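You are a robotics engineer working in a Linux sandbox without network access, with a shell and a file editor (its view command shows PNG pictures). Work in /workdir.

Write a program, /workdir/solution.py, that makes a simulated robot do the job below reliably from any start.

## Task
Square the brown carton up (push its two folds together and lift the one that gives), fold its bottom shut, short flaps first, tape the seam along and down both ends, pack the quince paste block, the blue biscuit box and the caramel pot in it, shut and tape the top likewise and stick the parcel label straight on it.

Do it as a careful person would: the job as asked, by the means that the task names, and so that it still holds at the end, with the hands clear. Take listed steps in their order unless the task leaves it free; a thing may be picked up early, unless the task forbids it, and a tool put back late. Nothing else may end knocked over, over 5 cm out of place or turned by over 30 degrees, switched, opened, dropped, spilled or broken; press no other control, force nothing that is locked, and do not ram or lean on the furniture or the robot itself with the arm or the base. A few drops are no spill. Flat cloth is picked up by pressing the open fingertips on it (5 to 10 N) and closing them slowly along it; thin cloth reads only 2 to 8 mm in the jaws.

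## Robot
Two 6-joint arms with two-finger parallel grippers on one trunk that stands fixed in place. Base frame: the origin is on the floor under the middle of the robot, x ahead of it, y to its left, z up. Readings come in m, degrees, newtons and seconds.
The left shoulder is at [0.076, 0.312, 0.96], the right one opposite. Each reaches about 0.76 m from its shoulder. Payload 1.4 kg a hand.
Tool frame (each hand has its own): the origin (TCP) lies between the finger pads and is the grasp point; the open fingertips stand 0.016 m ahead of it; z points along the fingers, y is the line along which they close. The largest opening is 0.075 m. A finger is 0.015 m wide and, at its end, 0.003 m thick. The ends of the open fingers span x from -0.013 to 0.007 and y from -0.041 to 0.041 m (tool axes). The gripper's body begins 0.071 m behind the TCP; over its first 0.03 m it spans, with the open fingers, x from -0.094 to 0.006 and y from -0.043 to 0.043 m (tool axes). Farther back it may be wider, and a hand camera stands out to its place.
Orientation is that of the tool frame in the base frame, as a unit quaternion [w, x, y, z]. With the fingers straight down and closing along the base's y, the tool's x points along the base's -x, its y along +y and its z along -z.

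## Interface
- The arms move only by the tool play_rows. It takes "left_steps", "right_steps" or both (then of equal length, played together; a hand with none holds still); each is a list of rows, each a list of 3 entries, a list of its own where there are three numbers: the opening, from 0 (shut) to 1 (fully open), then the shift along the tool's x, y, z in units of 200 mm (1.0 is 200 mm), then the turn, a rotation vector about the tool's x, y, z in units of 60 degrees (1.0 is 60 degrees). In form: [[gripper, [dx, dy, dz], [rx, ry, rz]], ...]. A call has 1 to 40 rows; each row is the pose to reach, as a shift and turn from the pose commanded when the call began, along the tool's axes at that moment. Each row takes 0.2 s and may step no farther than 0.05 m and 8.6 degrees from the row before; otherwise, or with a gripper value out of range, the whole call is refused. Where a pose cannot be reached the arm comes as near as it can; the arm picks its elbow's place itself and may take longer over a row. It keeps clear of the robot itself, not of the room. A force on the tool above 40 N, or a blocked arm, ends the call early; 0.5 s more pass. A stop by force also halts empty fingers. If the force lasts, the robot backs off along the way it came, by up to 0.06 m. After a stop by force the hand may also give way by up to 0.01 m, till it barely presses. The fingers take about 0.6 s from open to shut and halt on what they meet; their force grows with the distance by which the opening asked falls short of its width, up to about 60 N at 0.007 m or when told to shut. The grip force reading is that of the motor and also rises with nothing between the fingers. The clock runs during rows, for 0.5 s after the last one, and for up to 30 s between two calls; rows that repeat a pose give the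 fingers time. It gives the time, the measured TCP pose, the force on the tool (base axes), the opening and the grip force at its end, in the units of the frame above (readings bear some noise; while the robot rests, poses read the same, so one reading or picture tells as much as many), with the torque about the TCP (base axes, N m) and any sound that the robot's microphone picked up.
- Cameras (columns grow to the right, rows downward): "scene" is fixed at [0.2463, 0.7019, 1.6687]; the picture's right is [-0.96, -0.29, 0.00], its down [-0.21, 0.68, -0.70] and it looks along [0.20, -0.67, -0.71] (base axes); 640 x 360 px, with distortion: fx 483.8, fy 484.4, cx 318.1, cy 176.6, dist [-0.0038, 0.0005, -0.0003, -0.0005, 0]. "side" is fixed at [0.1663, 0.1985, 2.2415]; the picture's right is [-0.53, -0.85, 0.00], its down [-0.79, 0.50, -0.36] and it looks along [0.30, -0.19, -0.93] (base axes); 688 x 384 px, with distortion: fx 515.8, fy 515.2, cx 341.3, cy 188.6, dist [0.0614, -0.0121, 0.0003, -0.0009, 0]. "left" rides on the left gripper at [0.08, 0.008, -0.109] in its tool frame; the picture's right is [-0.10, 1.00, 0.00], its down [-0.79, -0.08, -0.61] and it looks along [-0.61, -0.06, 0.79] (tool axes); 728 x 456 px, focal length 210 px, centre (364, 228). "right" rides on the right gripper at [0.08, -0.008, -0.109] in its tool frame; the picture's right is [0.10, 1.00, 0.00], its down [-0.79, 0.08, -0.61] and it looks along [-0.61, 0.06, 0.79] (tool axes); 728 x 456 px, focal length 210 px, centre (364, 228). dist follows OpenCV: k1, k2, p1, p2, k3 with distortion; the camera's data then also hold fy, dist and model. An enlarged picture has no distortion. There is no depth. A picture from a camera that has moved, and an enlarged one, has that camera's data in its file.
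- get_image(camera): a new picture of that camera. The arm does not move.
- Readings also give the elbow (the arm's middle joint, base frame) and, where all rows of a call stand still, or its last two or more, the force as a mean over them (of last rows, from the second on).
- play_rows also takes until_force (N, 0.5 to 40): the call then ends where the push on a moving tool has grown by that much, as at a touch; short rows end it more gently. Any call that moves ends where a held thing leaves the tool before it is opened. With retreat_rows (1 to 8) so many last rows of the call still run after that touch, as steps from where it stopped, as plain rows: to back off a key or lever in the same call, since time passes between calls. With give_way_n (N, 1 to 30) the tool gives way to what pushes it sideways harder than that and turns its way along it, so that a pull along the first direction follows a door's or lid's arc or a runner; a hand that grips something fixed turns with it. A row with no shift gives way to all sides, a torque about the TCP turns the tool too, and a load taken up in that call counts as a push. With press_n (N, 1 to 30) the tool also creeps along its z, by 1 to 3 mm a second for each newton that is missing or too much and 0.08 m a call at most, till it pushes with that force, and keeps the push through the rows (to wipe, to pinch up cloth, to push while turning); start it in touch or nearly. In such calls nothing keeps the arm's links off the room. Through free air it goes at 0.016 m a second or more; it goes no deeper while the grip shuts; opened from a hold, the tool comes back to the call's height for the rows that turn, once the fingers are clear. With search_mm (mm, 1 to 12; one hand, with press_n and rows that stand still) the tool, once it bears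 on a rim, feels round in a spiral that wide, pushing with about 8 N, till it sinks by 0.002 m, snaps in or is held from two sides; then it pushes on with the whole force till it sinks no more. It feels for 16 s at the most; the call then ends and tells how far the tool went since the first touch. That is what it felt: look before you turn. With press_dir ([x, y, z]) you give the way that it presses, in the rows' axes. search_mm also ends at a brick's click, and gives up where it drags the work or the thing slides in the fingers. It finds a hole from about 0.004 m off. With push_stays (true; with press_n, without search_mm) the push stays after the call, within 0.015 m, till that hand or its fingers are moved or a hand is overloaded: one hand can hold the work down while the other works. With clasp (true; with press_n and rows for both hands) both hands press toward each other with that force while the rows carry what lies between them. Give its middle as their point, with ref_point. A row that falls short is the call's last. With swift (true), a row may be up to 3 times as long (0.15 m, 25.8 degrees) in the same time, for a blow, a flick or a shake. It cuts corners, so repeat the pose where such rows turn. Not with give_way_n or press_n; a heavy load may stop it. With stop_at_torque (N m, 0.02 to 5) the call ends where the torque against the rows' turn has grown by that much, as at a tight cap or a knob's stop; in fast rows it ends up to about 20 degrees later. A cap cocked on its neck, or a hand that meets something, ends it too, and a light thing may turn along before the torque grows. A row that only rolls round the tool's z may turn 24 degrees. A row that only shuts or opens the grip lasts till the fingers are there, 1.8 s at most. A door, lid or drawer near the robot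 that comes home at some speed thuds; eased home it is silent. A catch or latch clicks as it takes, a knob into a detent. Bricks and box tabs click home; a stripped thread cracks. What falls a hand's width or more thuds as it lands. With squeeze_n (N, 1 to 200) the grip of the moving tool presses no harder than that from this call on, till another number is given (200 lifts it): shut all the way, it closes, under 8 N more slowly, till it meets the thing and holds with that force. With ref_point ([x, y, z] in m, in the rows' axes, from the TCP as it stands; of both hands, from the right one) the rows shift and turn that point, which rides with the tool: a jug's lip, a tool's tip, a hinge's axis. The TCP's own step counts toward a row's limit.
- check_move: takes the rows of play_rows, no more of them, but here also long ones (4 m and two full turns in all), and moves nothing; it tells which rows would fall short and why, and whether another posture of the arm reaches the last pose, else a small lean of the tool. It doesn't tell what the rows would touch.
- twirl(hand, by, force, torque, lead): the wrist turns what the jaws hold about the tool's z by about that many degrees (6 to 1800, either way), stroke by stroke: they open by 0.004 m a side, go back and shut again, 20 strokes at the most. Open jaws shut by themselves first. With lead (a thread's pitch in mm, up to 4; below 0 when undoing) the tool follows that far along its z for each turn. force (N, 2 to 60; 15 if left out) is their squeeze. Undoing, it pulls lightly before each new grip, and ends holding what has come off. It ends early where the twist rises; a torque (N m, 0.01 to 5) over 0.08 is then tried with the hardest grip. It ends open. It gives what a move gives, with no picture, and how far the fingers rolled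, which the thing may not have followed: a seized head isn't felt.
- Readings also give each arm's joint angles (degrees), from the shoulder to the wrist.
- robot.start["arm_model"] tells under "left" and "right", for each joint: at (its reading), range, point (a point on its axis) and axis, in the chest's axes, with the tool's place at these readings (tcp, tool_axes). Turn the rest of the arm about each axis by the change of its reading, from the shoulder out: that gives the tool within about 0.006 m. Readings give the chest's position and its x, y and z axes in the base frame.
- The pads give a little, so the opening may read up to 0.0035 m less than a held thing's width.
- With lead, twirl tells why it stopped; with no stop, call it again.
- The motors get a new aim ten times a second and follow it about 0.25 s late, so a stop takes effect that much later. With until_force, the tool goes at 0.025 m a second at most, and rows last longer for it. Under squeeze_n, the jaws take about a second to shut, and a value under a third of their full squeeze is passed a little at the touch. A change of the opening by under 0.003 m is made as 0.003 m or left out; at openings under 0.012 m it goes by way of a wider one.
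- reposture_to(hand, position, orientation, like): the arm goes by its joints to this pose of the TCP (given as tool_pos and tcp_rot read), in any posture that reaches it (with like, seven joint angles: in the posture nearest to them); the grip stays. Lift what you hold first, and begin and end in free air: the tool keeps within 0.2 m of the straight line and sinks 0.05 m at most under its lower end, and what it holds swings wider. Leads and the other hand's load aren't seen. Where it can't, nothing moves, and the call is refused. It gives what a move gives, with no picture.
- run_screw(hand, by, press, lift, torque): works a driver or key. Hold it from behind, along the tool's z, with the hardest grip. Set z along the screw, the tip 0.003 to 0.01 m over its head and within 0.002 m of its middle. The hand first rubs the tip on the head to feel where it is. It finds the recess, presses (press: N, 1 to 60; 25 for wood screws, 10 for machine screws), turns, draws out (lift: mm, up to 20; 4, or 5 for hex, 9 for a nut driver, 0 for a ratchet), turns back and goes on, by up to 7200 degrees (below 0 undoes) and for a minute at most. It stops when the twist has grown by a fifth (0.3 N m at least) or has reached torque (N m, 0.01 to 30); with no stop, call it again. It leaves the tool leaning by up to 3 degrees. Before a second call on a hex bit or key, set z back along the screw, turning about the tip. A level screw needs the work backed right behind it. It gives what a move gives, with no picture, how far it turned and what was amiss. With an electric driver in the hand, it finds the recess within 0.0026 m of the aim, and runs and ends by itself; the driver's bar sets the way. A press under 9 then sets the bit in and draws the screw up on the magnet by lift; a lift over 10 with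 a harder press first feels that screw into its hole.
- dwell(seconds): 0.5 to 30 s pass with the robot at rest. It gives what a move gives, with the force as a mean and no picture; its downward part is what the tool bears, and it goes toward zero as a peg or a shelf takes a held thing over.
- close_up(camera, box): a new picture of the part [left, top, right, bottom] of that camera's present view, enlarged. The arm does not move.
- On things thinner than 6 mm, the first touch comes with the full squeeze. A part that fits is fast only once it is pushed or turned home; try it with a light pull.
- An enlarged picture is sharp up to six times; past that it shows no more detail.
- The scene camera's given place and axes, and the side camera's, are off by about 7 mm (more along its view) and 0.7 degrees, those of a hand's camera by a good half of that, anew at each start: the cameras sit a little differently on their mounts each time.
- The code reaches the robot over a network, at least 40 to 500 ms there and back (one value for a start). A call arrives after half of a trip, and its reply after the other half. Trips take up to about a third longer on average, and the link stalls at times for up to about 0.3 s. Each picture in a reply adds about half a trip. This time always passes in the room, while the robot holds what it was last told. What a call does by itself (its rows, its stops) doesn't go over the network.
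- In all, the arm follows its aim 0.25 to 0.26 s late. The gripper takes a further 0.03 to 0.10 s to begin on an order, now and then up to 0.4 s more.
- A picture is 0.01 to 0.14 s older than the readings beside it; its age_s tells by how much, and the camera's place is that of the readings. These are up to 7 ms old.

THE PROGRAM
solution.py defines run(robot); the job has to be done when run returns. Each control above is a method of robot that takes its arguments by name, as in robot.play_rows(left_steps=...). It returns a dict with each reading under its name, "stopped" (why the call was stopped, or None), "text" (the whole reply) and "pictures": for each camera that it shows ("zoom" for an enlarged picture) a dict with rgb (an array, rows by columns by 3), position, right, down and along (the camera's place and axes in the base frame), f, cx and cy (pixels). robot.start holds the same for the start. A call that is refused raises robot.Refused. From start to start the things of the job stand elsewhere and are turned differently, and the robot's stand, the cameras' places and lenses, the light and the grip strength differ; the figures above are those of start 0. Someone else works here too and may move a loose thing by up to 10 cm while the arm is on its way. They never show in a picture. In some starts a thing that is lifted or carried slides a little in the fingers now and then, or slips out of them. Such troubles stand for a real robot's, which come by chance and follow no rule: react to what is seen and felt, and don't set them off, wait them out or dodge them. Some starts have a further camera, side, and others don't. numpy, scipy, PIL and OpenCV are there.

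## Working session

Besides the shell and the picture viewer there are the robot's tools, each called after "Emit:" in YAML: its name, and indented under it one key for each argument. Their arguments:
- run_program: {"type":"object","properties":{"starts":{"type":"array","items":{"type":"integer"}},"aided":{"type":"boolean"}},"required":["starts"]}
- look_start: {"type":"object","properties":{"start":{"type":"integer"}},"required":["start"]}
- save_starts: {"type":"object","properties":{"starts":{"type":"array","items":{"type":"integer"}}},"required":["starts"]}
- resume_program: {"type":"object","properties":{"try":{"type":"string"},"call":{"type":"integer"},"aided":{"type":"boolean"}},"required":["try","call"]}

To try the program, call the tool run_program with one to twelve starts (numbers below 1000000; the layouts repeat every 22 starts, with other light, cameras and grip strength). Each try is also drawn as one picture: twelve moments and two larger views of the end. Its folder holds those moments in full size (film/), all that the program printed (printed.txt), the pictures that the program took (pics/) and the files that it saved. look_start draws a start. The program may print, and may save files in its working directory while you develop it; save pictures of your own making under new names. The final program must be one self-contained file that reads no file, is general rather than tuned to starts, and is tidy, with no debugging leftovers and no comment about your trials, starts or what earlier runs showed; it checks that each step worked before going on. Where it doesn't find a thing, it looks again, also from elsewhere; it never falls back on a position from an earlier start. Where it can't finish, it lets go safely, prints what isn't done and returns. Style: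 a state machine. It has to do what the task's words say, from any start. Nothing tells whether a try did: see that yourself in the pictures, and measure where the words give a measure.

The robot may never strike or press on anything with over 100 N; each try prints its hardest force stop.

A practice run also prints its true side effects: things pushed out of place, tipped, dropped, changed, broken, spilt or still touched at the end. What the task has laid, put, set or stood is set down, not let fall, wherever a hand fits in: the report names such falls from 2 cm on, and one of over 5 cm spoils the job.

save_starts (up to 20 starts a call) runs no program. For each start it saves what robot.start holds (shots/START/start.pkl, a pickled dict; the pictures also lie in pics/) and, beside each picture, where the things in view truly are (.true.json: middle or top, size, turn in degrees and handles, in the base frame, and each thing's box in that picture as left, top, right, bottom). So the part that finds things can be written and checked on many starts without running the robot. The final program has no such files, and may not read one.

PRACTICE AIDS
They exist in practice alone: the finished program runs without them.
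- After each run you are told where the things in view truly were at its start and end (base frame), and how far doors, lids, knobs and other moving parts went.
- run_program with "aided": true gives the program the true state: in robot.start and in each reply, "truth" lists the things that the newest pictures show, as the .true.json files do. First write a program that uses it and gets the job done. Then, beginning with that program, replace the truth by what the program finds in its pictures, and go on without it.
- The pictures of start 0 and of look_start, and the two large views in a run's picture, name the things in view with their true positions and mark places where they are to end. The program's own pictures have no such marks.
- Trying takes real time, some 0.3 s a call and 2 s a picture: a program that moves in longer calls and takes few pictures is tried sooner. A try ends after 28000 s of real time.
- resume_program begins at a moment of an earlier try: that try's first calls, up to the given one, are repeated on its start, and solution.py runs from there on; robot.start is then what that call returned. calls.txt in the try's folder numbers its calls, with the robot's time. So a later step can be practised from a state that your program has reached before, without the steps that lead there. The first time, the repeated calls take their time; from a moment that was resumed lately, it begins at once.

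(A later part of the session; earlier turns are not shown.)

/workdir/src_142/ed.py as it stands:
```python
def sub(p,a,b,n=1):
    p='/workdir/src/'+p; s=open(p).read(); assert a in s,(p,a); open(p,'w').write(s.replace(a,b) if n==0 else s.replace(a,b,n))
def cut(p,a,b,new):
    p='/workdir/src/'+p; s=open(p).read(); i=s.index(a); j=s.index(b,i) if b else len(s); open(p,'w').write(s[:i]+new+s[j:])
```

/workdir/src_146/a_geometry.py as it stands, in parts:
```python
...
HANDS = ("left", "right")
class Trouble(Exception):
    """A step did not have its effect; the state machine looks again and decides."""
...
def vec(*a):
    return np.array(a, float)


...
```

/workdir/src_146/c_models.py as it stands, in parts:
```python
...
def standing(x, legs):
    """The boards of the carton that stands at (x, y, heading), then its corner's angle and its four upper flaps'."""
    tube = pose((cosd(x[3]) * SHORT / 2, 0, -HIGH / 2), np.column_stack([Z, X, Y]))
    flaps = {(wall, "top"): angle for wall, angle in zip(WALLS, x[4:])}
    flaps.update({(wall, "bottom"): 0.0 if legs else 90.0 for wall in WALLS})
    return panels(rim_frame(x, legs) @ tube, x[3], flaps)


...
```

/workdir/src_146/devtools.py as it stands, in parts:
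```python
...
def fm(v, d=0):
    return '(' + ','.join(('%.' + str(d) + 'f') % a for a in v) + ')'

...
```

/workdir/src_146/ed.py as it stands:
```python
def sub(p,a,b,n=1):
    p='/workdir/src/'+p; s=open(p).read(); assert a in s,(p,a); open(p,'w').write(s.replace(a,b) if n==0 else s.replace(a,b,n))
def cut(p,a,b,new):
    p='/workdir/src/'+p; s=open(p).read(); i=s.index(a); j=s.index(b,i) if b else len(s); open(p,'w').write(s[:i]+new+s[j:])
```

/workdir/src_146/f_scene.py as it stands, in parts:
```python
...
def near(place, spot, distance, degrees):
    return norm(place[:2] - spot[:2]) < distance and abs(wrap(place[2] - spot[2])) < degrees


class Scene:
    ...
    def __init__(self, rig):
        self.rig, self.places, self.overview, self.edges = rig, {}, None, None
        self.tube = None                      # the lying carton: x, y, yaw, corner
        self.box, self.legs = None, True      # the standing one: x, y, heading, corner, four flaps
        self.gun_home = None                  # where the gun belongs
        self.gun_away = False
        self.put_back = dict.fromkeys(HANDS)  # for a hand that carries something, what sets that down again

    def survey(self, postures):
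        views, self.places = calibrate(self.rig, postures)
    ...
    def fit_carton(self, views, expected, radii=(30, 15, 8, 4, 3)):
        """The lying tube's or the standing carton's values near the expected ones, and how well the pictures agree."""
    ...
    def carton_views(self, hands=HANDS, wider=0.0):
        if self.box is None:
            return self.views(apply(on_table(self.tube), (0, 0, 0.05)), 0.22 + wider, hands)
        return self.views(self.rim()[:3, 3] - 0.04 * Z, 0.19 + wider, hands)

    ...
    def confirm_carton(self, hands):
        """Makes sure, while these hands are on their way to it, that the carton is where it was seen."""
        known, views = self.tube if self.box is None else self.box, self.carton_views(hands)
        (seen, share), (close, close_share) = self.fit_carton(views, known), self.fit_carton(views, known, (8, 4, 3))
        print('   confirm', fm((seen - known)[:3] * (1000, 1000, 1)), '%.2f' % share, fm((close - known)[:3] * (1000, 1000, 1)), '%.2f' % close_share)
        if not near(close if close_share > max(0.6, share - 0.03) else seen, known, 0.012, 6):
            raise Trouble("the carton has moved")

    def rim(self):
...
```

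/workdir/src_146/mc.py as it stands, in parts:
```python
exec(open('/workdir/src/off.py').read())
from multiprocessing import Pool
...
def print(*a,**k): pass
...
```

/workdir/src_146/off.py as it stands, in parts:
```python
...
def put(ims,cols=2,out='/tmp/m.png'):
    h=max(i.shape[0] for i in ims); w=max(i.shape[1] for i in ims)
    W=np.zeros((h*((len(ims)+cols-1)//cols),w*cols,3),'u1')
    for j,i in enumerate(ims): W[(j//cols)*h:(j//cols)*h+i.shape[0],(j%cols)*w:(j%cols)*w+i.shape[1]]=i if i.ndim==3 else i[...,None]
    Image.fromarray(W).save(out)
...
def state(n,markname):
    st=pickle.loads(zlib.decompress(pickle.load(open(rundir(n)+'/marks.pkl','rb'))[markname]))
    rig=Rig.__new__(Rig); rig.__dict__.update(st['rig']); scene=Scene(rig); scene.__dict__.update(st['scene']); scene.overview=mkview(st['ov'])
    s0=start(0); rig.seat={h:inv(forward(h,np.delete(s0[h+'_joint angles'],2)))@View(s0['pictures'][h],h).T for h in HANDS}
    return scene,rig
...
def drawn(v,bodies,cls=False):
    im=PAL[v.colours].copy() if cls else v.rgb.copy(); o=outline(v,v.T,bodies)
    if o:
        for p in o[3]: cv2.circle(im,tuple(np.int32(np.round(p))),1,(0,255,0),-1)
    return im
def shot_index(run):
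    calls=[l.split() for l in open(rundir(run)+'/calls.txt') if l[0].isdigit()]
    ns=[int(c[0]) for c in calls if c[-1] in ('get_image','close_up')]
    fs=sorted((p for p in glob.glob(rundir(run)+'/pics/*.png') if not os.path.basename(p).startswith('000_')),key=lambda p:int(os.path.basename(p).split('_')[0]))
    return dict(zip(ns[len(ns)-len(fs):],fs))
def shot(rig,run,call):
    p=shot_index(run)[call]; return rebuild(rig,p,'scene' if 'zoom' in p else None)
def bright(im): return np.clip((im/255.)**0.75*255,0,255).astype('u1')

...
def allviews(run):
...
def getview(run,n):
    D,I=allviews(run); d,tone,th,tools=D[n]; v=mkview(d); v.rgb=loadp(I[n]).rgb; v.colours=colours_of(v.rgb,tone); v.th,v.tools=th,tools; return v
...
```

```bash
cd /workdir/runs/147_start198; cut -c1-220 log.txt | tail -70
```

```text
   tube (520,-182,10,2) e (-2,5,0,-0) tilt0 a0.97
MARK drag75 t88
   confirm (-5,-2,-0) 0.91 (-2,-1,-0) 0.89
   tube (481,-123,4,2) e (-3,5,0,-0) tilt0 a0.97
MARK square85 t105
   confirm (-3,-1,0) 0.93 (-3,-1,-0) 0.93
   flat 354.0
   gave 5.6
   lifted 44
   85: 87
   101: 104
   tube (472,-60,6,93) e (-2,4,1,1) tilt0 a0.95
MARK stand105 t162
   confirm (-1,3,-2) 0.52 (-1,-0,-0) 0.62
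   box (435,3,91,90,1,-0,0,-0) e (-2,5,-1,-0,4,1,-1,0)  a0.92
MARK first_flaps118 t185
   confirm (0,-1,-0) 0.86 (0,-1,-0) 0.83
   shorts (-9,-8)
   box (435,3,91,91,50,86,0,88) e (-2,5,-0,-0,2,2,-1,-2)  a0.94
MARK second_flap143 t234
   confirm (0,1,-1) 0.93 (0,1,-1) 0.92
slid (-1,3,-0)
   box (455,-226,-19,90,49,87,51,87) e (-2,5,0,-0,1,-6,2,-1)  a0.95
MARK tape167 t286
 slid (-1.6,-3.0,0.1) 8 1.2 a-0 [[90. 10.]] R(398,-185,76)T(395,-187,78,-124,-95,84)
 slid (-0.5,-2.7,1.0) 9 2.5 a-0 [[91.  9.]] R(121,-150,29)T(122,-152,31,49,2,-1)
   confirm (9,-9,-0) 0.50 (9,-9,-0) 0.50

   at trouble L p(392,-198,1036) e(-1,-2,1) 0.2d F(-4,6,-4) o66.1 | R p(423,-367,1114) e(-0,-1,-26) 6.4d F(-0,-1,-2) o21.8
 T: sq89.6 bb=49 fb=51 ft=1 lb=87 rb=87 p(456,-226,861) x(-0.00,0.00,-1.00) y(0.95,-0.32,-0.00)
tape: the carton has moved
   taped (0.0,0.0,0.0,0.0,0.0,0.0,0.0,0.0,0.0,0.0,0.0,0.0)
   box (455,-226,-19,90,49,87,51,87) e (-2,6,1,-0,2,-5,2,-2)  a0.94
MARK tape203 t334
 slid (1.2,-0.7,2.0) 9 -1.4 a1 [[85. 10.]] R(398,-193,77)T(396,-191,81,-125,-95,84)
 slid (0.6,-1.2,2.2) 9 1.4 a0 [[86.  9.]] R(119,-151,28)T(118,-152,29,50,1,-1)
   confirm (21,-15,-1) 0.42 (8,-11,-0) 0.48

   at trouble L p(393,-197,1036) e(-1,-1,1) 0.3d F(-4,5,-2) o66.1 | R p(422,-365,1116) e(-0,-1,-26) 6.7d F(0,0,-5) o21.8
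 T: sq89.6 bb=49 fb=51 ft=1 lb=87 rb=87 p(456,-226,861) x(-0.00,0.00,-1.00) y(0.95,-0.32,-0.00)
tape: the carton has moved
   taped (0.0,0.0,0.0,0.0,0.0,0.0,0.0,0.0,0.0,0.0,0.0,0.0)
   box (455,-226,-19,90,49,87,51,87) e (-2,6,1,-0,2,-5,3,-2)  a0.93
MARK tape241 t384
   [251 play_rows] stopped in row 11 (right hand): the held thing left the tool

   at trouble L p(326,281,1075) e(0,0,0) 0.0d F(0,-0,-1) o75.0 | R p(584,-533,928) e(0,-0,-0) 0.0d F(0,-0,1) o0.0
 T: sq89.6 bb=49 fb=51 ft=1 lb=87 lt=1 rb=87 p(456,-226,861) x(-0.00,0.00,-1.00) y(0.95,-0.32,-0.00)
tape: stopped in row 11 (right hand): the held thing left the tool; the commanded pose is now the measured one
   box (455,-226,-19,90,49,87,51,87) e (-3,6,1,0,1,-5,2,-2)  a0.95
MARK return_gun265 t412
   gun (618,-532,768)y8 r-4 p-1 e(4,8,-1)(5,8,-2) tilt0 0.88
   return 0 0 0 (0.51,0.01,-0.86) lift40
   gun (615,-536,770)y8 r-0 p-1 e(1,4,1)(2,3,-1) tilt0 0.82
   gun (627,-501,766)y12 r0 p-2 e(3,8,-3)(4,6,-7) tilt0 0.89
   taped (0.0,0.0,0.0,0.0,0.0,0.0,0.0,0.0,0.0,0.0,0.0,0.0)
   box (455,-226,-19,90,49,87,51,87) e (-3,6,1,0,1,-5,2,-2)  a0.95
MARK tape292 t448
 slid (0.9,-2.2,0.2) 9 -2.0 a0 [[79. 10.]] R(404,-198,77)T(399,-192,77,-126,-96,84)
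 slid (2.4,-2.7,5.9) 9 -7.7 a3 [[80. 10.]] R(122,-143,30)T(122,-146,31,49,3,-3)
   confirm (5,-10,-0) 0.49 (9,-12,-1) 0.47
   hold (-56,3,6)
 slid (2.1,-2.2,5.6) 9 -7.9 a3 [[82. 10.]] box (-0,1,0) [[87. 10.]] R(139,-1,-38)T(140,-1,-33,79,1,-1)
 130,-44(130,-0,-45)0 120,-44(120,0,-44)1 120,-44(119,0,-45)1 120,-30(120,0,-27)2 120,-14(120,0,-13)3 L (-56,3,6) 120,-12(120,-0,-11)3 124,22(125,0,24)3 97,22(97,-0,18)3 95,14(94,-8,9)4 80,14(93,-6,9)4 60,14(77,-1,9)5 45
 20,14(7,2,10)8 -10,14(-20,1,10)10 -40,14(-44,-0,9)11 -70,14(-74,-0,7)13 -89,14(-90,-0,7)14 -100,20(-104,5,15)14 slid (1.7,-2.6,5.5) 9 -8.9 a3 [[77. 12.]] box (1,2,0) [[21.  2.]] R(-104,4,16)T(-107,3,15,44,2,-1)
 -129,18(-127,3,22)14 -126,-32(-126,-0,-32)14 -120,-32(-120,-0,-33)14 -120,-32(-118,-2,-34)14 -120,-32(-118,-1,-33)15 -120,-32(-118,-2,-33)15 -120,-16(-117,-1,-18)16 -120,-35(-117,4,-25)16 -120,-35(-117,3,-30)16 -120,-35
 -120,-50(-120,0,-55)0
   taped (1.0,1.0,1.0,1.0,1.0,1.0,1.0,1.0,1.0,1.0,1.0,1.0)
   box (456,-225,-19,90,90,90,90,90) e (-3,5,1,0,-4,-7,1,-7)  a0.97
MARK turn363 t564
```

```bash
cd /workdir/src; grep -n "confirm_carton" *.py | grep -v "^x\|^dev"; sed -n '/^def outline/,/^def find/p' d_vision.py; cat > /tmp/a.py <<'E'
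exec(open('/workdir/src/off.py').read())
run='147:198'
scene,rig=state(run,'tape203')
D,I=allviews(run)
print([ (n,D[n][0]['camera']) for n in D if 200<n<225])
vs=[getview(run,n) for n in (221,222)]
ims=[]
for v in vs:
    ims+= [bright(drawn(v,standing(scene.box,True))),drawn(v,standing(scene.box,True),True)]
put(ims,2)
E
python3 /tmp/a.py
```

```text
f_scene.py:142:    def confirm_carton(self, hands):
h_square.py:15:    scene.confirm_carton(HANDS)
h_square.py:69:        self.scene.confirm_carton(HANDS)
h_square.py:174:    scene.confirm_carton(["right"])
i_flaps.py:33:    scene.confirm_carton(list(poses))
i_flaps.py:160:    scene.confirm_carton(["right"])
k_pack.py:145:        scene.confirm_carton(["left"])
l_label.py:98:    scene.confirm_carton(["left"])
def outline(view, T, bodies, spacing=5.0):
    """Points on the bodies' common outline as (corner, corner, share between them), their pixels and outward normals."""
    corners = np.concatenate(bodies)
    local = apply(inv(T), corners)
    if local[:, 2].min() < 0.015:
        return None
    uv = local[:, :2] / local[:, 2:] * view.f + view.c
    height, width = view.colours.shape
    cover, edges, first = np.zeros((height, width), np.uint8), [], 0
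    for body in bodies:
        hull = first + cv2.convexHull(uv[first:first + len(body)].astype(np.float32), returnPoints=False).ravel()
        cv2.fillConvexPoly(cover, np.int32(np.clip(uv[hull], -2e4, 2e4) * 8), 1, shift=3)
        edges.append(np.column_stack([hull, np.roll(hull, -1)]))
        first += len(body)
    edges = np.concatenate(edges)
    run = uv[edges[:, 1]] - uv[edges[:, 0]]
    length = np.linalg.norm(run, axis=1) + 1e-9
    count = np.minimum(np.round(length / spacing), 80).astype(int)
    which = np.repeat(np.arange(len(edges)), count)
    share = (np.arange(len(which)) - np.repeat(np.cumsum(count) - count, count) + 0.5) / count[which]
    a, b = edges[which].T
    points = local[a] + share[:, None] * (local[b] - local[a])
    at, normal = points[:, :2] / points[:, 2:] * view.f + view.c, (run[:, ::-1] * (1, -1) / length[:, None])[which]
    beside = np.int32(np.round(at + 2.5 * normal))
    free = (beside > 3).all(1) & (beside < (width - 4, height - 4)).all(1)
    free[free] = cover[beside[free, 1], beside[free, 0]] == 0
    return (a[free], b[free], share[free], at[free], normal[free]) if free.any() else None


def edge_near(view, at, normal, radius, inner, outer):
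    """How far along each normal the colour changes from inner to outer (nan if it doesn't), and where it speaks against an edge."""
    reach = np.arange(-radius - 3, radius + 4)
    line = (at[:, None] + reach[:, None] * normal[:, None]).astype(np.float32)
    found = colour_at(view, line)
    inside, outside = among(found, inner), among(found, outer)
    tone = cv2.remap(view.rgb, line[..., 0], line[..., 1], cv2.INTER_LINEAR).astype(np.float32)
    change = np.linalg.norm(tone[:, 2:] - tone[:, :-2], axis=2)
    gate = (inside[:, :-6] | inside[:, 1:-5]) & (outside[:, 6:] | outside[:, 5:-1])
    best = np.argmax(gate * change[:, 2:-2] / (1 + np.abs(reach[3:-3]) / radius), axis=1)
    rows = np.arange(len(at))
    before, peak, after = (change[rows, best + k] for k in (1, 2, 3))
    shift = best - radius + np.clip((after - before) / np.maximum(2 * (2 * peak - before - after), 1e-3), -1, 1)
    sides = [radius, radius + 6]
    against = (found[:, sides] == TOP).all(1) | inside[:, sides].all(1)
    return np.where(gate[rows, best], shift, np.nan), against


def fit(views, model, start, spread, radii=(12, 6, 3, 3), places=None, likely=None):
    """The parameters that lay the model's outlines on the pictures' edges.

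    model(x) lists things as (bodies, own colours, colours around); places(x), if given, the cameras' poses.
    Also returns, for each thing, how many outline points agree with the pictures and how many speak against them."""
    x, spread = np.array(start, float), np.asarray(spread, float)
    places = places or (lambda x: [view.T for view in views])
    f, c = np.array([view.f for view in views]), np.array([view.c for view in views])
    for radius in radii:
        marks, first, things, cameras = [], 0, model(x), places(x)
        votes = np.zeros((len(things), 2))
        for k, (bodies, inner, outer) in enumerate(things):
            for i, view in enumerate(views):
                points = outline(view, cameras[i], bodies)
                if points:
                    a, b, share, at, normal = points
                    shift, against = edge_near(view, at, normal, radius, inner, outer)
                    agree, bare = np.abs(shift) < 2, view.covered[tuple(np.int32(at + 2.5 * normal).T[::-1])] == 0
                    votes[k] += agree.sum(), (against & bare & ~agree).sum()
                    marks.append(np.column_stack([a + first, b + first, np.full(len(a), i), share, at + shift[:, None] * normal, normal]))
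            first += sum(map(len, bodies))
        marks = np.concatenate(marks or [np.zeros((0, 8))])
        marks = marks[~np.isnan(marks[:, 4])]
        if len(marks) < 8:
            break
        a, b, i = marks[:, :3].astype(int).T

        def misfit(x):
            corners, T = np.concatenate([body for thing in model(x) for body in thing[0]]), np.array(places(x))[i]
            local = np.einsum("nji,nj->ni", T[:, :3, :3], corners[a] + marks[:, 3:4] * (corners[b] - corners[a]) - T[:, :3, 3])
            return ((local[:, :2] / local[:, 2:] * f[i] + c[i] - marks[:, 4:6]) * marks[:, 6:]).sum(1)

        off = misfit(x)
        slope = np.column_stack([(misfit(x + 0.01 * spread * e) - off) / 0.01 for e in np.eye(len(x))])
        step, hold = np.zeros(len(x)), 2.0 * radius
        for scale in np.geomspace(radius, radius / 5, 8):
            weight = 1 / (1 + ((off + slope @ step) / scale) ** 2)
            step = np.linalg.solve(slope.T * weight @ slope + hold * np.eye(len(x)), -slope.T @ (weight * off) - hold * (x - (start if likely is None else likely)) / spread)
        x = x + step * spread
    return x, votes


def contrast(view, bodies):
    """How plainly the picture shows an edge, whatever its colours, along each body's own outline."""
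    steps = [np.zeros(10)]
    for points in filter(None, (outline(view, view.T, [body], 3.0) for body in bodies)):
        sides = np.float32([points[3] + s * points[4] for s in (-1.5, 1.5)])
        inner, outer = np.log(cv2.remap(view.rgb, sides[..., 0], sides[..., 1], cv2.INTER_LINEAR) + 12.0)
        steps.append(np.minimum(np.linalg.norm(inner - outer, axis=1), 0.6))
    return float(np.concatenate(steps).mean() / 0.6)


def best_shift(view, bodies, T, shifts, doubt=1.0):
    """The shift in the frame T with which the bodies show most plainly, and that contrast, less a doubt that grows with the shift."""
    score, shift = max((contrast(view, [apply(T, body + shift) for body in bodies]) - doubt * norm(shift), shift) for shift in itertools.product(*shifts))
    return vec(*shift), score


# ---- top views

CELL = 0.004
GRID = np.dstack(np.meshgrid(np.arange(0.2, 1.0, CELL), np.arange(-0.9, 0.62, CELL), indexing="ij"))


def top_view(views, z):
    """For each colour, the share of the views that show it at each cell of a level; hands in the way don't count."""
    points = np.dstack([GRID, np.full(GRID.shape[:2], z)])
    counts = np.zeros((UNSEEN + 1,) + GRID.shape[:2], np.float32)
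    for view in views:
        found = colour_at(view, view.project(points))
        counts += found == np.arange(UNSEEN + 1)[:, None, None]
    return counts / (counts[:UNSEEN].sum(0) - 0.7 * counts[DARK] + 0.3)


def stamp(kind, yaw, grown=0):
    half = int(np.abs(np.concatenate(kind.bodies)[:, :2]).max() * 1.3 / CELL) + 8
    mask = np.zeros((2 * half + 1, 2 * half + 1), np.uint8)
    for body in kind.bodies:
        cv2.fillConvexPoly(mask, cv2.convexHull(np.int32(((body @ rot(Z, yaw).T)[:, 1::-1] / CELL + half) * 8)), 1, shift=3)
    return cv2.dilate(mask, np.ones((2 * grown + 1,) * 2, np.uint8)).astype(np.float32)


def candidates(views, kind, count=3, known=None):
    """The likeliest places of a thing on the table, as (x, y, yaw), and as many again near its last known place."""
    high = np.concatenate(kind.bodies)[:, 2].max()
    low, top = top_view(views, TABLE + max(0.008, high - 0.036)), top_view(views, TABLE + high - 0.003)
    own = top[list(kind.colours)].sum(0)
    inside = own + low[kind.telling] + top[WHITE] * (WHITE in kind.colours)
    scores, yaws = [], np.arange(0, kind.period, 10.0) - kind.period // 20 * 10
    for yaw in yaws:
        core = stamp(kind, yaw)
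        ring = stamp(kind, yaw, 5) - stamp(kind, yaw, 2)
        scores.append(cv2.filter2D(inside, -1, core / core.sum()) - 1.5 * cv2.filter2D(own, -1, ring / ring.sum()))
    turn, score, found = np.argmax(scores, axis=0), np.max(scores, axis=0), []
    for far in [0] * count + ([] if known is None else [np.linalg.norm(GRID - known[:2], axis=2) > 0.16] * count):
        cell = np.unravel_index(np.argmax(score - 9 * far), score.shape)
        found.append(vec(*GRID[cell], yaws[turn[cell]]))
        score[np.linalg.norm(GRID - GRID[cell], axis=2) < 0.04] = -9
    return found
[(201, 'scene'), (202, 'left'), (203, 'right'), (205, 'right'), (210, 'right'), (215, 'right'), (218, 'right'), (221, 'scene'), (222, 'left'), (223, 'scene')]
```

View /tmp/m.png

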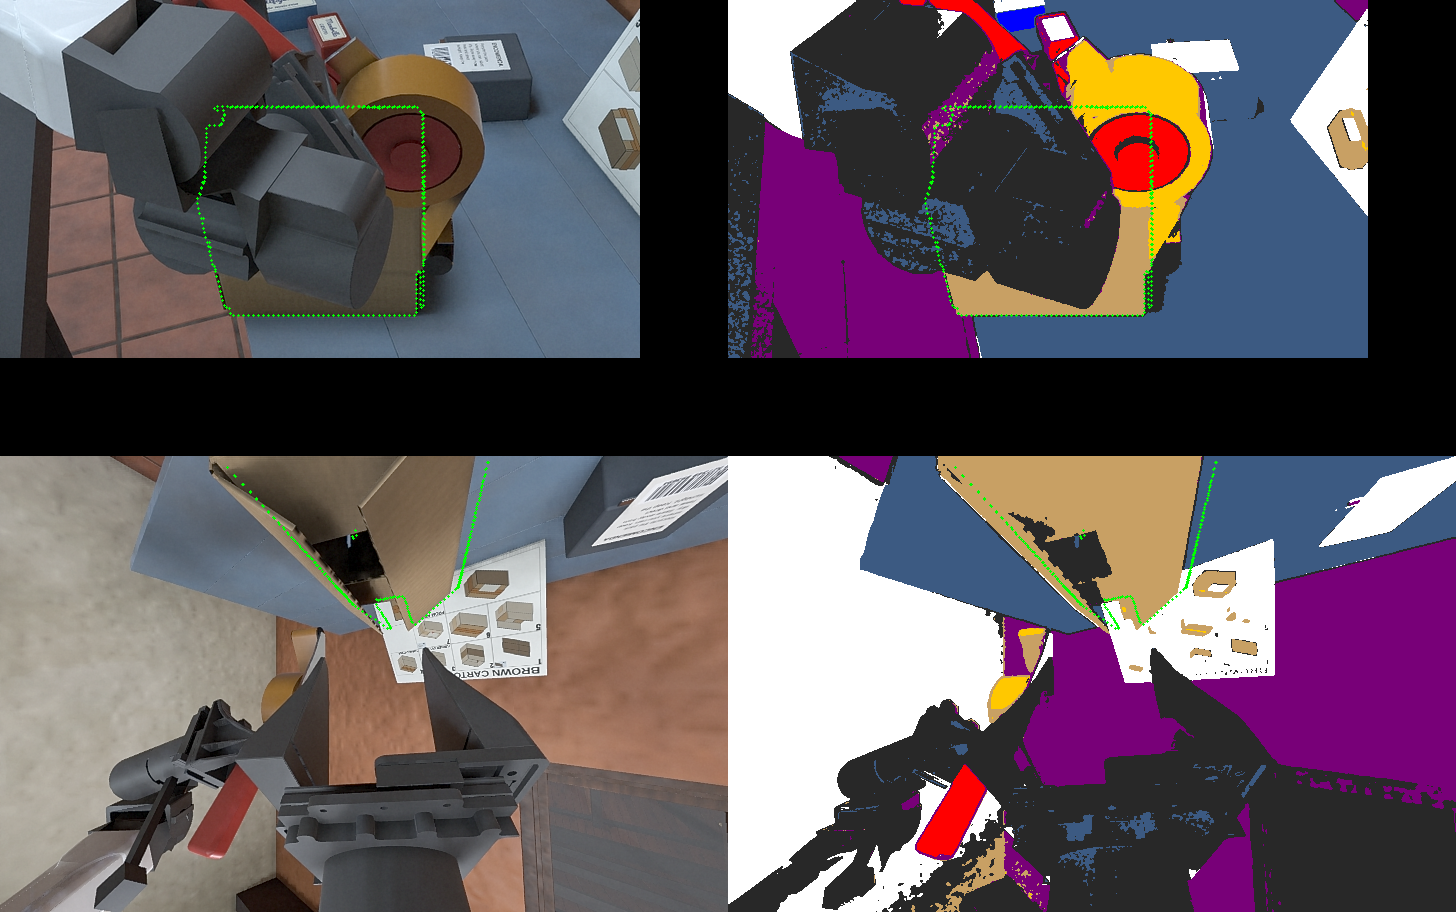

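```bash
cd /workdir/src; cat > /tmp/a.py <<'E'
exec(open('/workdir/src/off.py').read())
scene,rig=state('147:198','tape203')
run='146:198'; I=shot_index(run)
def group(c):
    out=[c]
    while c+1 in I and 'zoom' not in I[c+1]: c+=1; out.append(c)
    return [shot(rig,run,k) for k in out]
known=vec(.434,-.254,-26,90,49,87,51,87)
ims=[]
for c in [144,148,168, 171, 175, 193, 196, 200, 213, 217, 230, 234, 247, 263, 280, 284, 297, 316, 333, 337, 350, 370, 387, 405, 422, 440, 457, 475, 492]:
    vs=group(c)
    if c<168: ims.append(bright(vs[0].rgb)); continue
    (s,a),(cl,b)=scene.fit_carton(vs,known),scene.fit_carton(vs,known,(8,4,3))
    print(c,[v.camera[0] for v in vs],fm(s*(1000,1000,1,1,1,1,1,1)),'%.2f'%a,fm((cl)[:3]*(1000,1000,1)),'%.2f'%b)
    if c in (213,230,247,280,333,387,422,457): known=s
    if c in (168,213,217): ims+=[bright(drawn(v,standing(s,True))) for v in vs]
put([cv2.resize(i,None,fx=.6,fy=.6) for i in ims],4)
E
python3 /tmp/a.py; sed -n 1,45p i_flaps.py; sed -n '/^def shove/,/^def [a-z_]*(/p' k_pack.py
```

```text
168 ['s', 'l', 'r'] (425,-281,-30,90,42,87,41,87) 0.19 (406,-254,-31) 0.11
171 ['s', 'l', 'r'] (412,-281,-30,91,43,87,36,87) 0.21 (423,-262,-27) 0.13
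175 ['s', 'r'] (431,-289,-31,91,49,87,40,87) 0.16 (431,-265,-31) 0.15
193 ['s', 'l', 'r'] (429,-248,-25,92,50,87,52,87) 0.86 (429,-248,-25) 0.85
196 ['s', 'l', 'r'] (430,-248,-25,93,50,87,52,87) 0.90 (430,-248,-25) 0.90
200 ['s', 'l', 'r'] (416,-260,-26,98,39,87,45,87) 0.54 (434,-247,-28) 0.29
213 ['s', 'l', 'r'] (429,-247,-24,93,50,87,52,87) 0.89 (429,-247,-25) 0.90
217 ['s', 'l', 'r'] (417,-259,-26,98,40,87,45,87) 0.53 (428,-244,-27) 0.52
230 ['s', 'l', 'r'] (429,-247,-24,93,50,87,52,87) 0.89 (429,-247,-25) 0.90
234 ['s', 'l', 'r'] (417,-259,-26,98,40,87,45,87) 0.54 (429,-243,-26) 0.48
247 ['s', 'l', 'r'] (429,-247,-25,93,50,87,52,87) 0.91 (429,-247,-25) 0.91
263 ['s', 'l'] (439,-258,-26,93,44,87,52,87) 0.52 (436,-256,-26) 0.53
280 ['s', 'l', 'r'] (429,-247,-25,93,50,87,52,87) 0.90 (429,-247,-25) 0.89
284 ['s', 'l', 'r'] (417,-260,-26,98,41,87,45,87) 0.54 (429,-243,-27) 0.44
297 ['s', 'l', 'r'] (429,-247,-24,93,51,87,52,88) 0.85 (429,-247,-25) 0.87
316 ['s', 'l'] (438,-256,-25,92,44,87,51,87) 0.52 (438,-256,-25) 0.53
333 ['s', 'l', 'r'] (428,-247,-25,93,50,87,52,88) 0.92 (429,-247,-25) 0.92
337 ['s', 'l', 'r'] (417,-259,-26,98,40,87,45,88) 0.53 (429,-244,-26) 0.51
350 ['s', 'l', 'r'] (429,-247,-24,93,50,87,52,88) 0.88 (429,-247,-24) 0.88
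370 ['s', 'l'] (438,-258,-25,93,44,87,52,88) 0.51 (438,-258,-25) 0.50
387 ['s', 'l', 'r'] (429,-247,-25,93,50,87,52,88) 0.91 (429,-247,-24) 0.89
405 ['s', 'l'] (437,-259,-26,92,43,87,52,88) 0.46 (437,-259,-26) 0.47
422 ['s', 'l', 'r'] (428,-247,-25,93,50,87,52,88) 0.92 (428,-247,-25) 0.92
440 ['s', 'l'] (436,-257,-25,92,44,87,51,91) 0.52 (437,-258,-25) 0.52
457 ['s', 'l', 'r'] (429,-247,-25,93,50,87,52,88) 0.91 (429,-247,-25) 0.90
475 ['s', 'l'] (438,-258,-26,92,43,87,51,91) 0.51 (438,-258,-26) 0.51
492 ['s', 'l', 'r'] (428,-247,-25,93,50,87,52,88) 0.91 (428,-247,-25) 0.93


# ================================================================ folding the flaps
# All in the rim frame. A flap's angle is 0 upright and 90 shut; let go, it springs back by nearly half.

HOOKING_TIP = STRAIGHT_EDGE + 0.018 * Y


def lean_axes(along, across, camera):
    """Fingers that point down, leaning along and across the seam, with the camera at this heading."""
    return aim(vec(math.tan(math.radians(along)), math.tan(math.radians(across)), -1), toward(camera))


def flap_normal(out, a):
    return cosd(a) * out + sind(a) * Z


def on_flap(out, a, along, off=0.0):
    """A point off the outer face of the flap on the side `out`, so far along from its hinge."""
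    hinge = out * (LONG + CARD) / 2 - 0.004 * Z if out[0] else out * (SHORT + CARD) / 2
    return hinge + along * (cosd(a) * Z - sind(a) * out) + (CARD / 2 + off) * flap_normal(out, a)


def from_end(hand, lean):
    s = side_of(hand)
    return rot(X, -lean) @ aim((-s * sind(60), 0, -cosd(60)), s * X)


def arrive(scene, widths, **poses):
    """Brings the hands down to their poses, making sure on the way that the carton is still in its place."""
    rig = scene.rig
    rig.travel(widths, **{h: [rig.eased(h, shifted(T, up * Z)) for up in (0.1, 0.06)] for h, T in poses.items()})
    scene.confirm_carton(list(poses))
    poses = {h: rig.eased(h, T) for h, T in poses.items()}
    rig.go(poses, step=0.015)
    rig.settle(**poses)


def bend_outward(scene, flaps, most, forces):
    """Each hand pushes a flap outward, against the other's push; flaps gives for each its side, its angle and the hand's axes."""
    rig, W = scene.rig, scene.rim()

    def bending(share, off=0.0, force=0.0, up=0.0):
        stage = {}
        for h, (out, first, R) in flaps.items():
def shove(scene, spot):
    """Slides the folded carton toward a spot, either along its seam or across it, between both hands."""
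    rig, W, here, clasp = scene.rig, scene.rim(), scene.box[:3], clasping(scene.rig, 0.075)
    turn = wrap(spot[2] - here[2], 180)
    ways = np.column_stack([toward(here[2]), toward(here[2] + 90 + turn / 2)])
    along, across = np.linalg.solve(ways[:2], (spot - here)[:2])
    lengthwise = abs(along) > min(0.05, max(abs(across), abs(turn) / 300))
    if lengthwise and not scene.legs:
        push_end(scene, along)
        return
    change = ways[:, 0] * along if lengthwise else ways[:, 1] * across + turn * Z
    holds = [pose((x, 0, -0.06 if scene.legs else -0.022)) for x in (0, 0.015, 0.03)]
    hold = next((F for F in holds if not cramped(rig, clasp(W @ F, 90, 50, 0, 0.02))), holds[-1])
    way = [rim_frame(here + s * change, scene.legs) @ hold for s in np.linspace(0, 1, 9)]
    arrive(scene, {h: 0.075 for h in HANDS}, **clasp(way[0], 90, 50, 0, 0.02))
    rig.go(clasp(way[0], 90, 50, 0), *[clasp(F, 90, 50, 6) for F in way], clasp(way[-1], 90, 50, 0), clasp(way[-1], 90, 50, 0, 0.02), step=0.01)
    rig.go(clasp(shifted(way[-1], 0.13 * Z), 90, 50, 0, 0.03))
    scene.box[:3] += change


def shift_open_carton(scene, spot):
```

View /tmp/m.png

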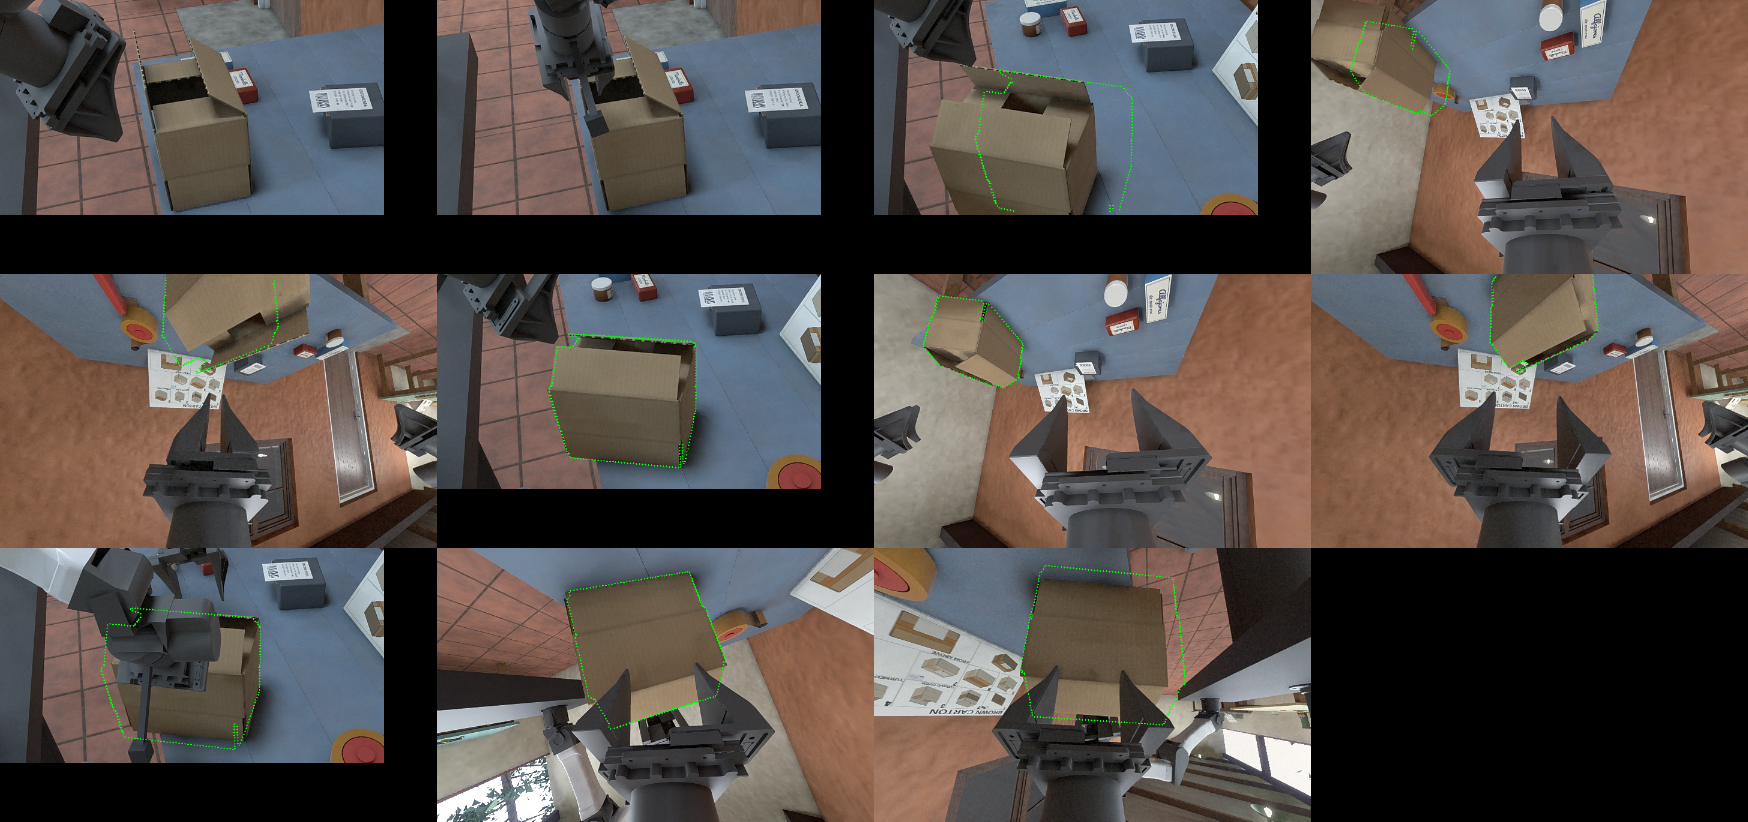

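```bash
cd /workdir/src; cat > /tmp/e.py <<'E'
from ed import *
sub('f_scene.py','''        self.put_back = dict.fromkeys(HANDS)  # for a hand that carries something, what sets that down again
''','''        self.put_back = dict.fromkeys(HANDS)  # for a hand that carries something, what sets that down again
        self.left_place, self.leeway = None, 1  # the place that the carton last seemed to have left; how lenient that check is
''')
sub('f_scene.py','''        """Makes sure, while these hands are on their way to it, that the carton is where it was seen."""
        known, views = self.tube if self.box is None else self.box, self.carton_views(hands)
''','''        """Makes sure, while these hands are on their way to it, that the carton is where it was seen.

        If it was found again at a place that it seemed to have left, these views are rougher than thought."""
        known, views = self.tube if self.box is None else self.box, self.carton_views(hands)
        if self.left_place is not None and near(known, self.left_place, 0.005, 3):
            self.leeway += 1
''')
sub('f_scene.py','''known, 0.012, 6):
            raise Trouble("the carton has moved")
''','''known, 0.012 * self.leeway, 6 * self.leeway):
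            self.left_place = known.copy()
            raise Trouble("the carton has moved")
        self.left_place, self.leeway = None, min(self.leeway, 2)
''')
E
PYTHONPATH=. python3 /tmp/e.py; sed -i 's/left_place/vacated/g' f_scene.py; sed -i 's/self.vacated, self.leeway = None, 1  #/self.vacated, self.leeway = None, 1   #/' f_scene.py; cat /workdir/runs/146_start199/printed.txt; sed -n 1,172p h_square.py
```

```text
square: stopped in row 8 (left hand): the force on the tool passed its limit at 40 N (the readings are from after the stop); the commanded pose is now the measured one
square: stopped in row 7 (left hand): the force on the tool passed its limit at 40 N (the readings are from after the stop); the commanded pose is now the measured one
The job is done.


# ================================================================ squaring the carton up


def drag_flat(scene):
    """Slides the flat carton to the opening spot under the fingertips of both hands."""
    rig, start, goal = scene.rig, scene.tube, opening_spot(scene)
    corner = vec(goal[0], min(start[1] + 0.02, goal[1]), *goal[2:])

    def hands(x, up=0.0, force=None):
        tips = {h: apply(on_table(x), (0, y, 0.01 + up)) for h, y in (("left", 0.135), ("right", -0.1))}
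        return {h: rig.order(h, at_point(p, aim(toward(heading(p - arm_base(h)), 62), -Z)), force) for h, p in tips.items()}
    rig.travel({h: 0 for h in HANDS}, **hands(start, 0.08))
    scene.confirm_carton(HANDS)
    way = [hands(a + s * (b - a), 0, min(4, 100 * s * norm((b - a)[:2])) * toward(heading(b - a)) - 7 * Z)
           for a, b in ((start, corner), (corner, goal)) for s in np.linspace(0, 1, 4)]
    rig.go(*[hands(start, up) for up in np.linspace(0.016, 0, 5)], *way, hands(goal), hands(goal, 0.08), step=0.015)
    scene.tube = goal


class Folds:
    """The lying carton between the hands: the left one stems its left fold, the right one works the right fold."""

    def __init__(self, scene):
        F = on_table(scene.tube)
        self.scene, self.rig, self.ex, self.ey = scene, scene.rig, F[:3, 0], F[:3, 1]
        self.rest = 2 if scene.tube[3] < 2.8 else scene.tube[3] + 0.5
        self.hinge = apply(F, (0, -0.035, CARD))
        self.left = at_point(apply(F, (0, 0.178, 0)), self.leaning(-36), vec(0, 0.003, 0.016))

    def leaning(self, degrees):
        return aim(sind(degrees) * self.ey - cosd(degrees) * Z, -self.ex)

    def corner(self, a):
        return self.hinge + SHORT * (sind(a) * Z - cosd(a) * self.ey)

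    def on_top(self, width):
        """From the corner to the upper fingertip, which lies on the top wall while the lower one is behind the corner."""
        return min(0.037, 1.24 * width) * self.ey + CARD * Z

    def notch(self, a, width):
        return at_point(self.corner(a) + self.on_top(width), self.leaning(np.interp(a, (95, 135), (36, 8))), vec(0, width / 2, 0.016))

    def between(self, right, ahead, down):
        return {"left": self.rig.order("left", self.left, -ahead * self.ey - 4 * Z), "right": self.rig.order("right", right, ahead * self.ey - down * Z)}

    def pushing(self, a, width, ahead, down):
        return {**self.between(self.notch(a, width), ahead, down), "width": {"right": width}}

    def held_fold(self):
        return apply(self.rig.tool("left"), (0, 0.003, 0.016)) - 0.003 * self.ey

    def follow(self):
        self.hinge = self.hinge + self.ey * ((self.held_fold() - self.hinge) @ self.ey - LONG)

    def reached(self, width):
        """The corner's angle, from the length of the diagonal between the hands."""
        span = apply(self.rig.tool("right"), (0, width / 2, 0.016)) - self.on_top(width) - self.held_fold()
        return math.degrees(math.acos(np.clip(((span @ self.ey) ** 2 + span[2] ** 2 - LONG ** 2 - SHORT ** 2) / (2 * LONG * SHORT), -1, 1)))

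    def touch_down(self, right, width):
        """Sets the hands down beside the folds; returns the right one's pose at the height that it has felt."""
        rig = self.rig

        def beside(up):
            return {"left": shifted(self.left, 0.02 * self.ey + up * Z), "right": shifted(right, -0.02 * self.ey + up * Z)}
        rig.travel({"left": 0, "right": width}, **{h: [rig.eased(h, beside(up)[h]) for up in (0.05 + 0.1 * sind(self.rest), 0.05)] for h in HANDS})
        self.scene.confirm_carton(HANDS)
        rig.go(*map(beside, np.linspace(0.01, -0.008, 7)), step=0.012)
        self.left, right = (shifted(T, (rig.tool(h) - T)[2, 3] * Z) for h, T in zip(HANDS, (self.left, right)))
        return right

    def lift(self):
        """Pushes the folds of the flat carton together and lifts the right one, which gives."""
        rig, fold = self.rig, self.corner(self.rest)
        narrow = (fold[2] + 0.001 - TABLE) / sind(36) - 0.006   # one finger slides on the table, the other meets the fold
        right = self.touch_down(at_point(fold + 0.002 * self.ey, self.leaning(36), vec(0, narrow / 2 + 0.003, 0.016)), narrow)

        def lifting(push, up, down=-0.5):
            return self.between(shifted(right, up * Z + (SHORT - math.sqrt(SHORT ** 2 - up ** 2)) * self.ey), push, down)

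        def apart():
            return norm(apply(rig.tool("right"), TIP) - self.held_fold())
        rig.go(lifting(2, 0, 3), lifting(7, 0, 3), step=0.006)
        self.left, right = (shifted(T, apply(rig.tool(h), TIP) - apply(T, TIP)) for h, T in zip(HANDS, (self.left, right)))
        flat = apart()
        print('   flat %.1f' % (1000 * flat))
        for push in (15, 20, 25):
            rig.go(lifting(9, 0.001), lifting(push, 0.006), lifting(push, 0.014), step=0.005)
            rig.go(lifting(push, 0.026), lifting(push - 3, 0.04), step=0.004)
            print('   gave %.1f' % (1000 * (flat - apart())))
            if flat - apart() > 0.0025:
                break
        if not 0.0025 < flat - apart() < 0.035:
            rig.go(lifting(4, 0), lifting(0, 0), step=0.008)
            raise Trouble("the folds don't give")
        rig.go(lifting(9, 0.06), lifting(7, 0.08), self.pushing(48, narrow, 6, 1.5), step=0.006)
        print('   lifted %.0f' % self.reached(narrow))
        if not 25 < self.reached(narrow) < 56:
            raise Trouble("the tube doesn't open between the hands")

    def take_up(self):
        """Takes a tube that is partly open between the hands and slides it back to the opening spot."""
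        width, back = np.interp(self.rest, (54, 82), (0.028, 0.041)), (opening_spot(self.scene) - self.scene.tube)[1] * self.ey
        push = np.interp(self.rest, (10, 48, 82), (10, 6, 3))
        self.touch_down(shifted(self.notch(self.rest, width), 0.008 * Z), width)
        self.rig.go(self.pushing(self.rest, width, push, 0), step=0.006)
        self.left, self.hinge = shifted(self.left, back), self.hinge + back
        self.scene.tube[:2] += back[:2]
        self.rig.go(self.pushing(max(self.rest, 48), width, min(push, 6), 1.5), step=0.006)

    def pass_square(self):
        self.follow()
        stages = ((54, 0.028, 6, 3), (70, 0.035, 5, 3.5), (82, 0.041, 4.5, 5))
        self.rig.go(*[self.pushing(*stage) for stage in stages if stage[0] > self.rest - 6], step=0.008)
        print('   85: %.0f' % self.reached(0.041))
        self.left = turned(self.left, self.ex, -9, apply(self.left, TIP))
        for ahead in (5, 6.5, 8, 10):
            self.rig.go(self.pushing(101, 0.05, ahead, 1.2 * ahead), step=0.008, widths={"right": 0.05})
            print('   101: %.0f' % self.reached(0.05))
            if self.reached(0.05) > 96:
                return self.follow()
        raise Trouble("the tube doesn't go past square")

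    def lean_over(self):
        """The left hand makes room and the right one presses the tube over for a while."""
        rig, ey = self.rig, self.ey

        def pressing(a, down, ahead=0.0):
            return rig.order("right", self.notch(a, 0.075), ahead * ey - down * Z)
        rig.go(self.pushing(101, 0.05, 3, 15), step=0.01)
        rig.move("left", *[shifted(rig.tool("left"), aside * ey + up * Z) for aside, up in ((0.02, 0.015), (0.06, 0.06), (0.08, 0.16))])
        rig.move("right", *[pressing(a, np.interp(a, (95, 110, 140), (15, 11, 6)), np.interp(a, (95, 110), (3, 0))) for a in np.linspace(105, 138, 6)],
                 step=0.01, width=0.075)
        rig.wait(20)
        rig.move("right", *[pressing(a, 3) for a in np.linspace(130, 92, 6)], shifted(pressing(92, 0), 0.06 * Z), step=0.01)


def lies_flat(scene):
    return scene.tube[3] < 8


def square_up(scene):
    """Opens the carton and leans it so far past square that it springs back to square."""
    folds = Folds(scene)
    if lies_flat(scene):
        folds.lift()
    else:
        folds.take_up()
    folds.pass_square()
    folds.lean_over()
    scene.tube = vec(*scene.tube[:3], 90)


def stand_up(scene):
    """Takes the tube by its upper bottom flap and stands it bottom up on the packing spot."""
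    rig, square = scene.rig, scene.tube[3]
    C = on_table(scene.tube) @ FLAT_TO_TUBE
    hinge = flap_frame("back", "bottom", 0, square)[0]
    E = pose((*packing_spot(scene)[:2], TABLE + FLAP + HIGH / 2), rot(Y, 90)) @ pose((0, -hinge[1] / 2, 0))
    corners = np.concatenate(panels(np.eye(4), square, {}))

    def hand(s, clear, approach):
        F = pose(blend(C, E, s)[:3, 3], rot(Z, -s * s * scene.tube[2]) @ C[:3, :3] @ rot(Y, 90 * s))
        F = shifted(F, (TABLE + clear - apply(F, corners)[:, 2].min()) * Z)
        G = pose(hinge - 0.037 * X - 0.015 * Y, aim(toward(approach), cross(toward(approach), Z)))
        return F @ turned(G, Y, max(18 - 90 * s, sind(90 * s) - 8 * cosd(90 * s)), hinge)
    approach = max(range(33, 43, 3), key=lambda a: rig.comfort("right", hand(0, -0.012, a) @ pose(-0.07 * Z), *[hand(s, 0.02, a) for s in (0, 0.3, 0.6, 1)]))
    P = hand(0, 0, approach)
    A = shifted(P, -0.012 * Z)
    before = rig.eased("right", A @ pose(-0.08 * Z))
```

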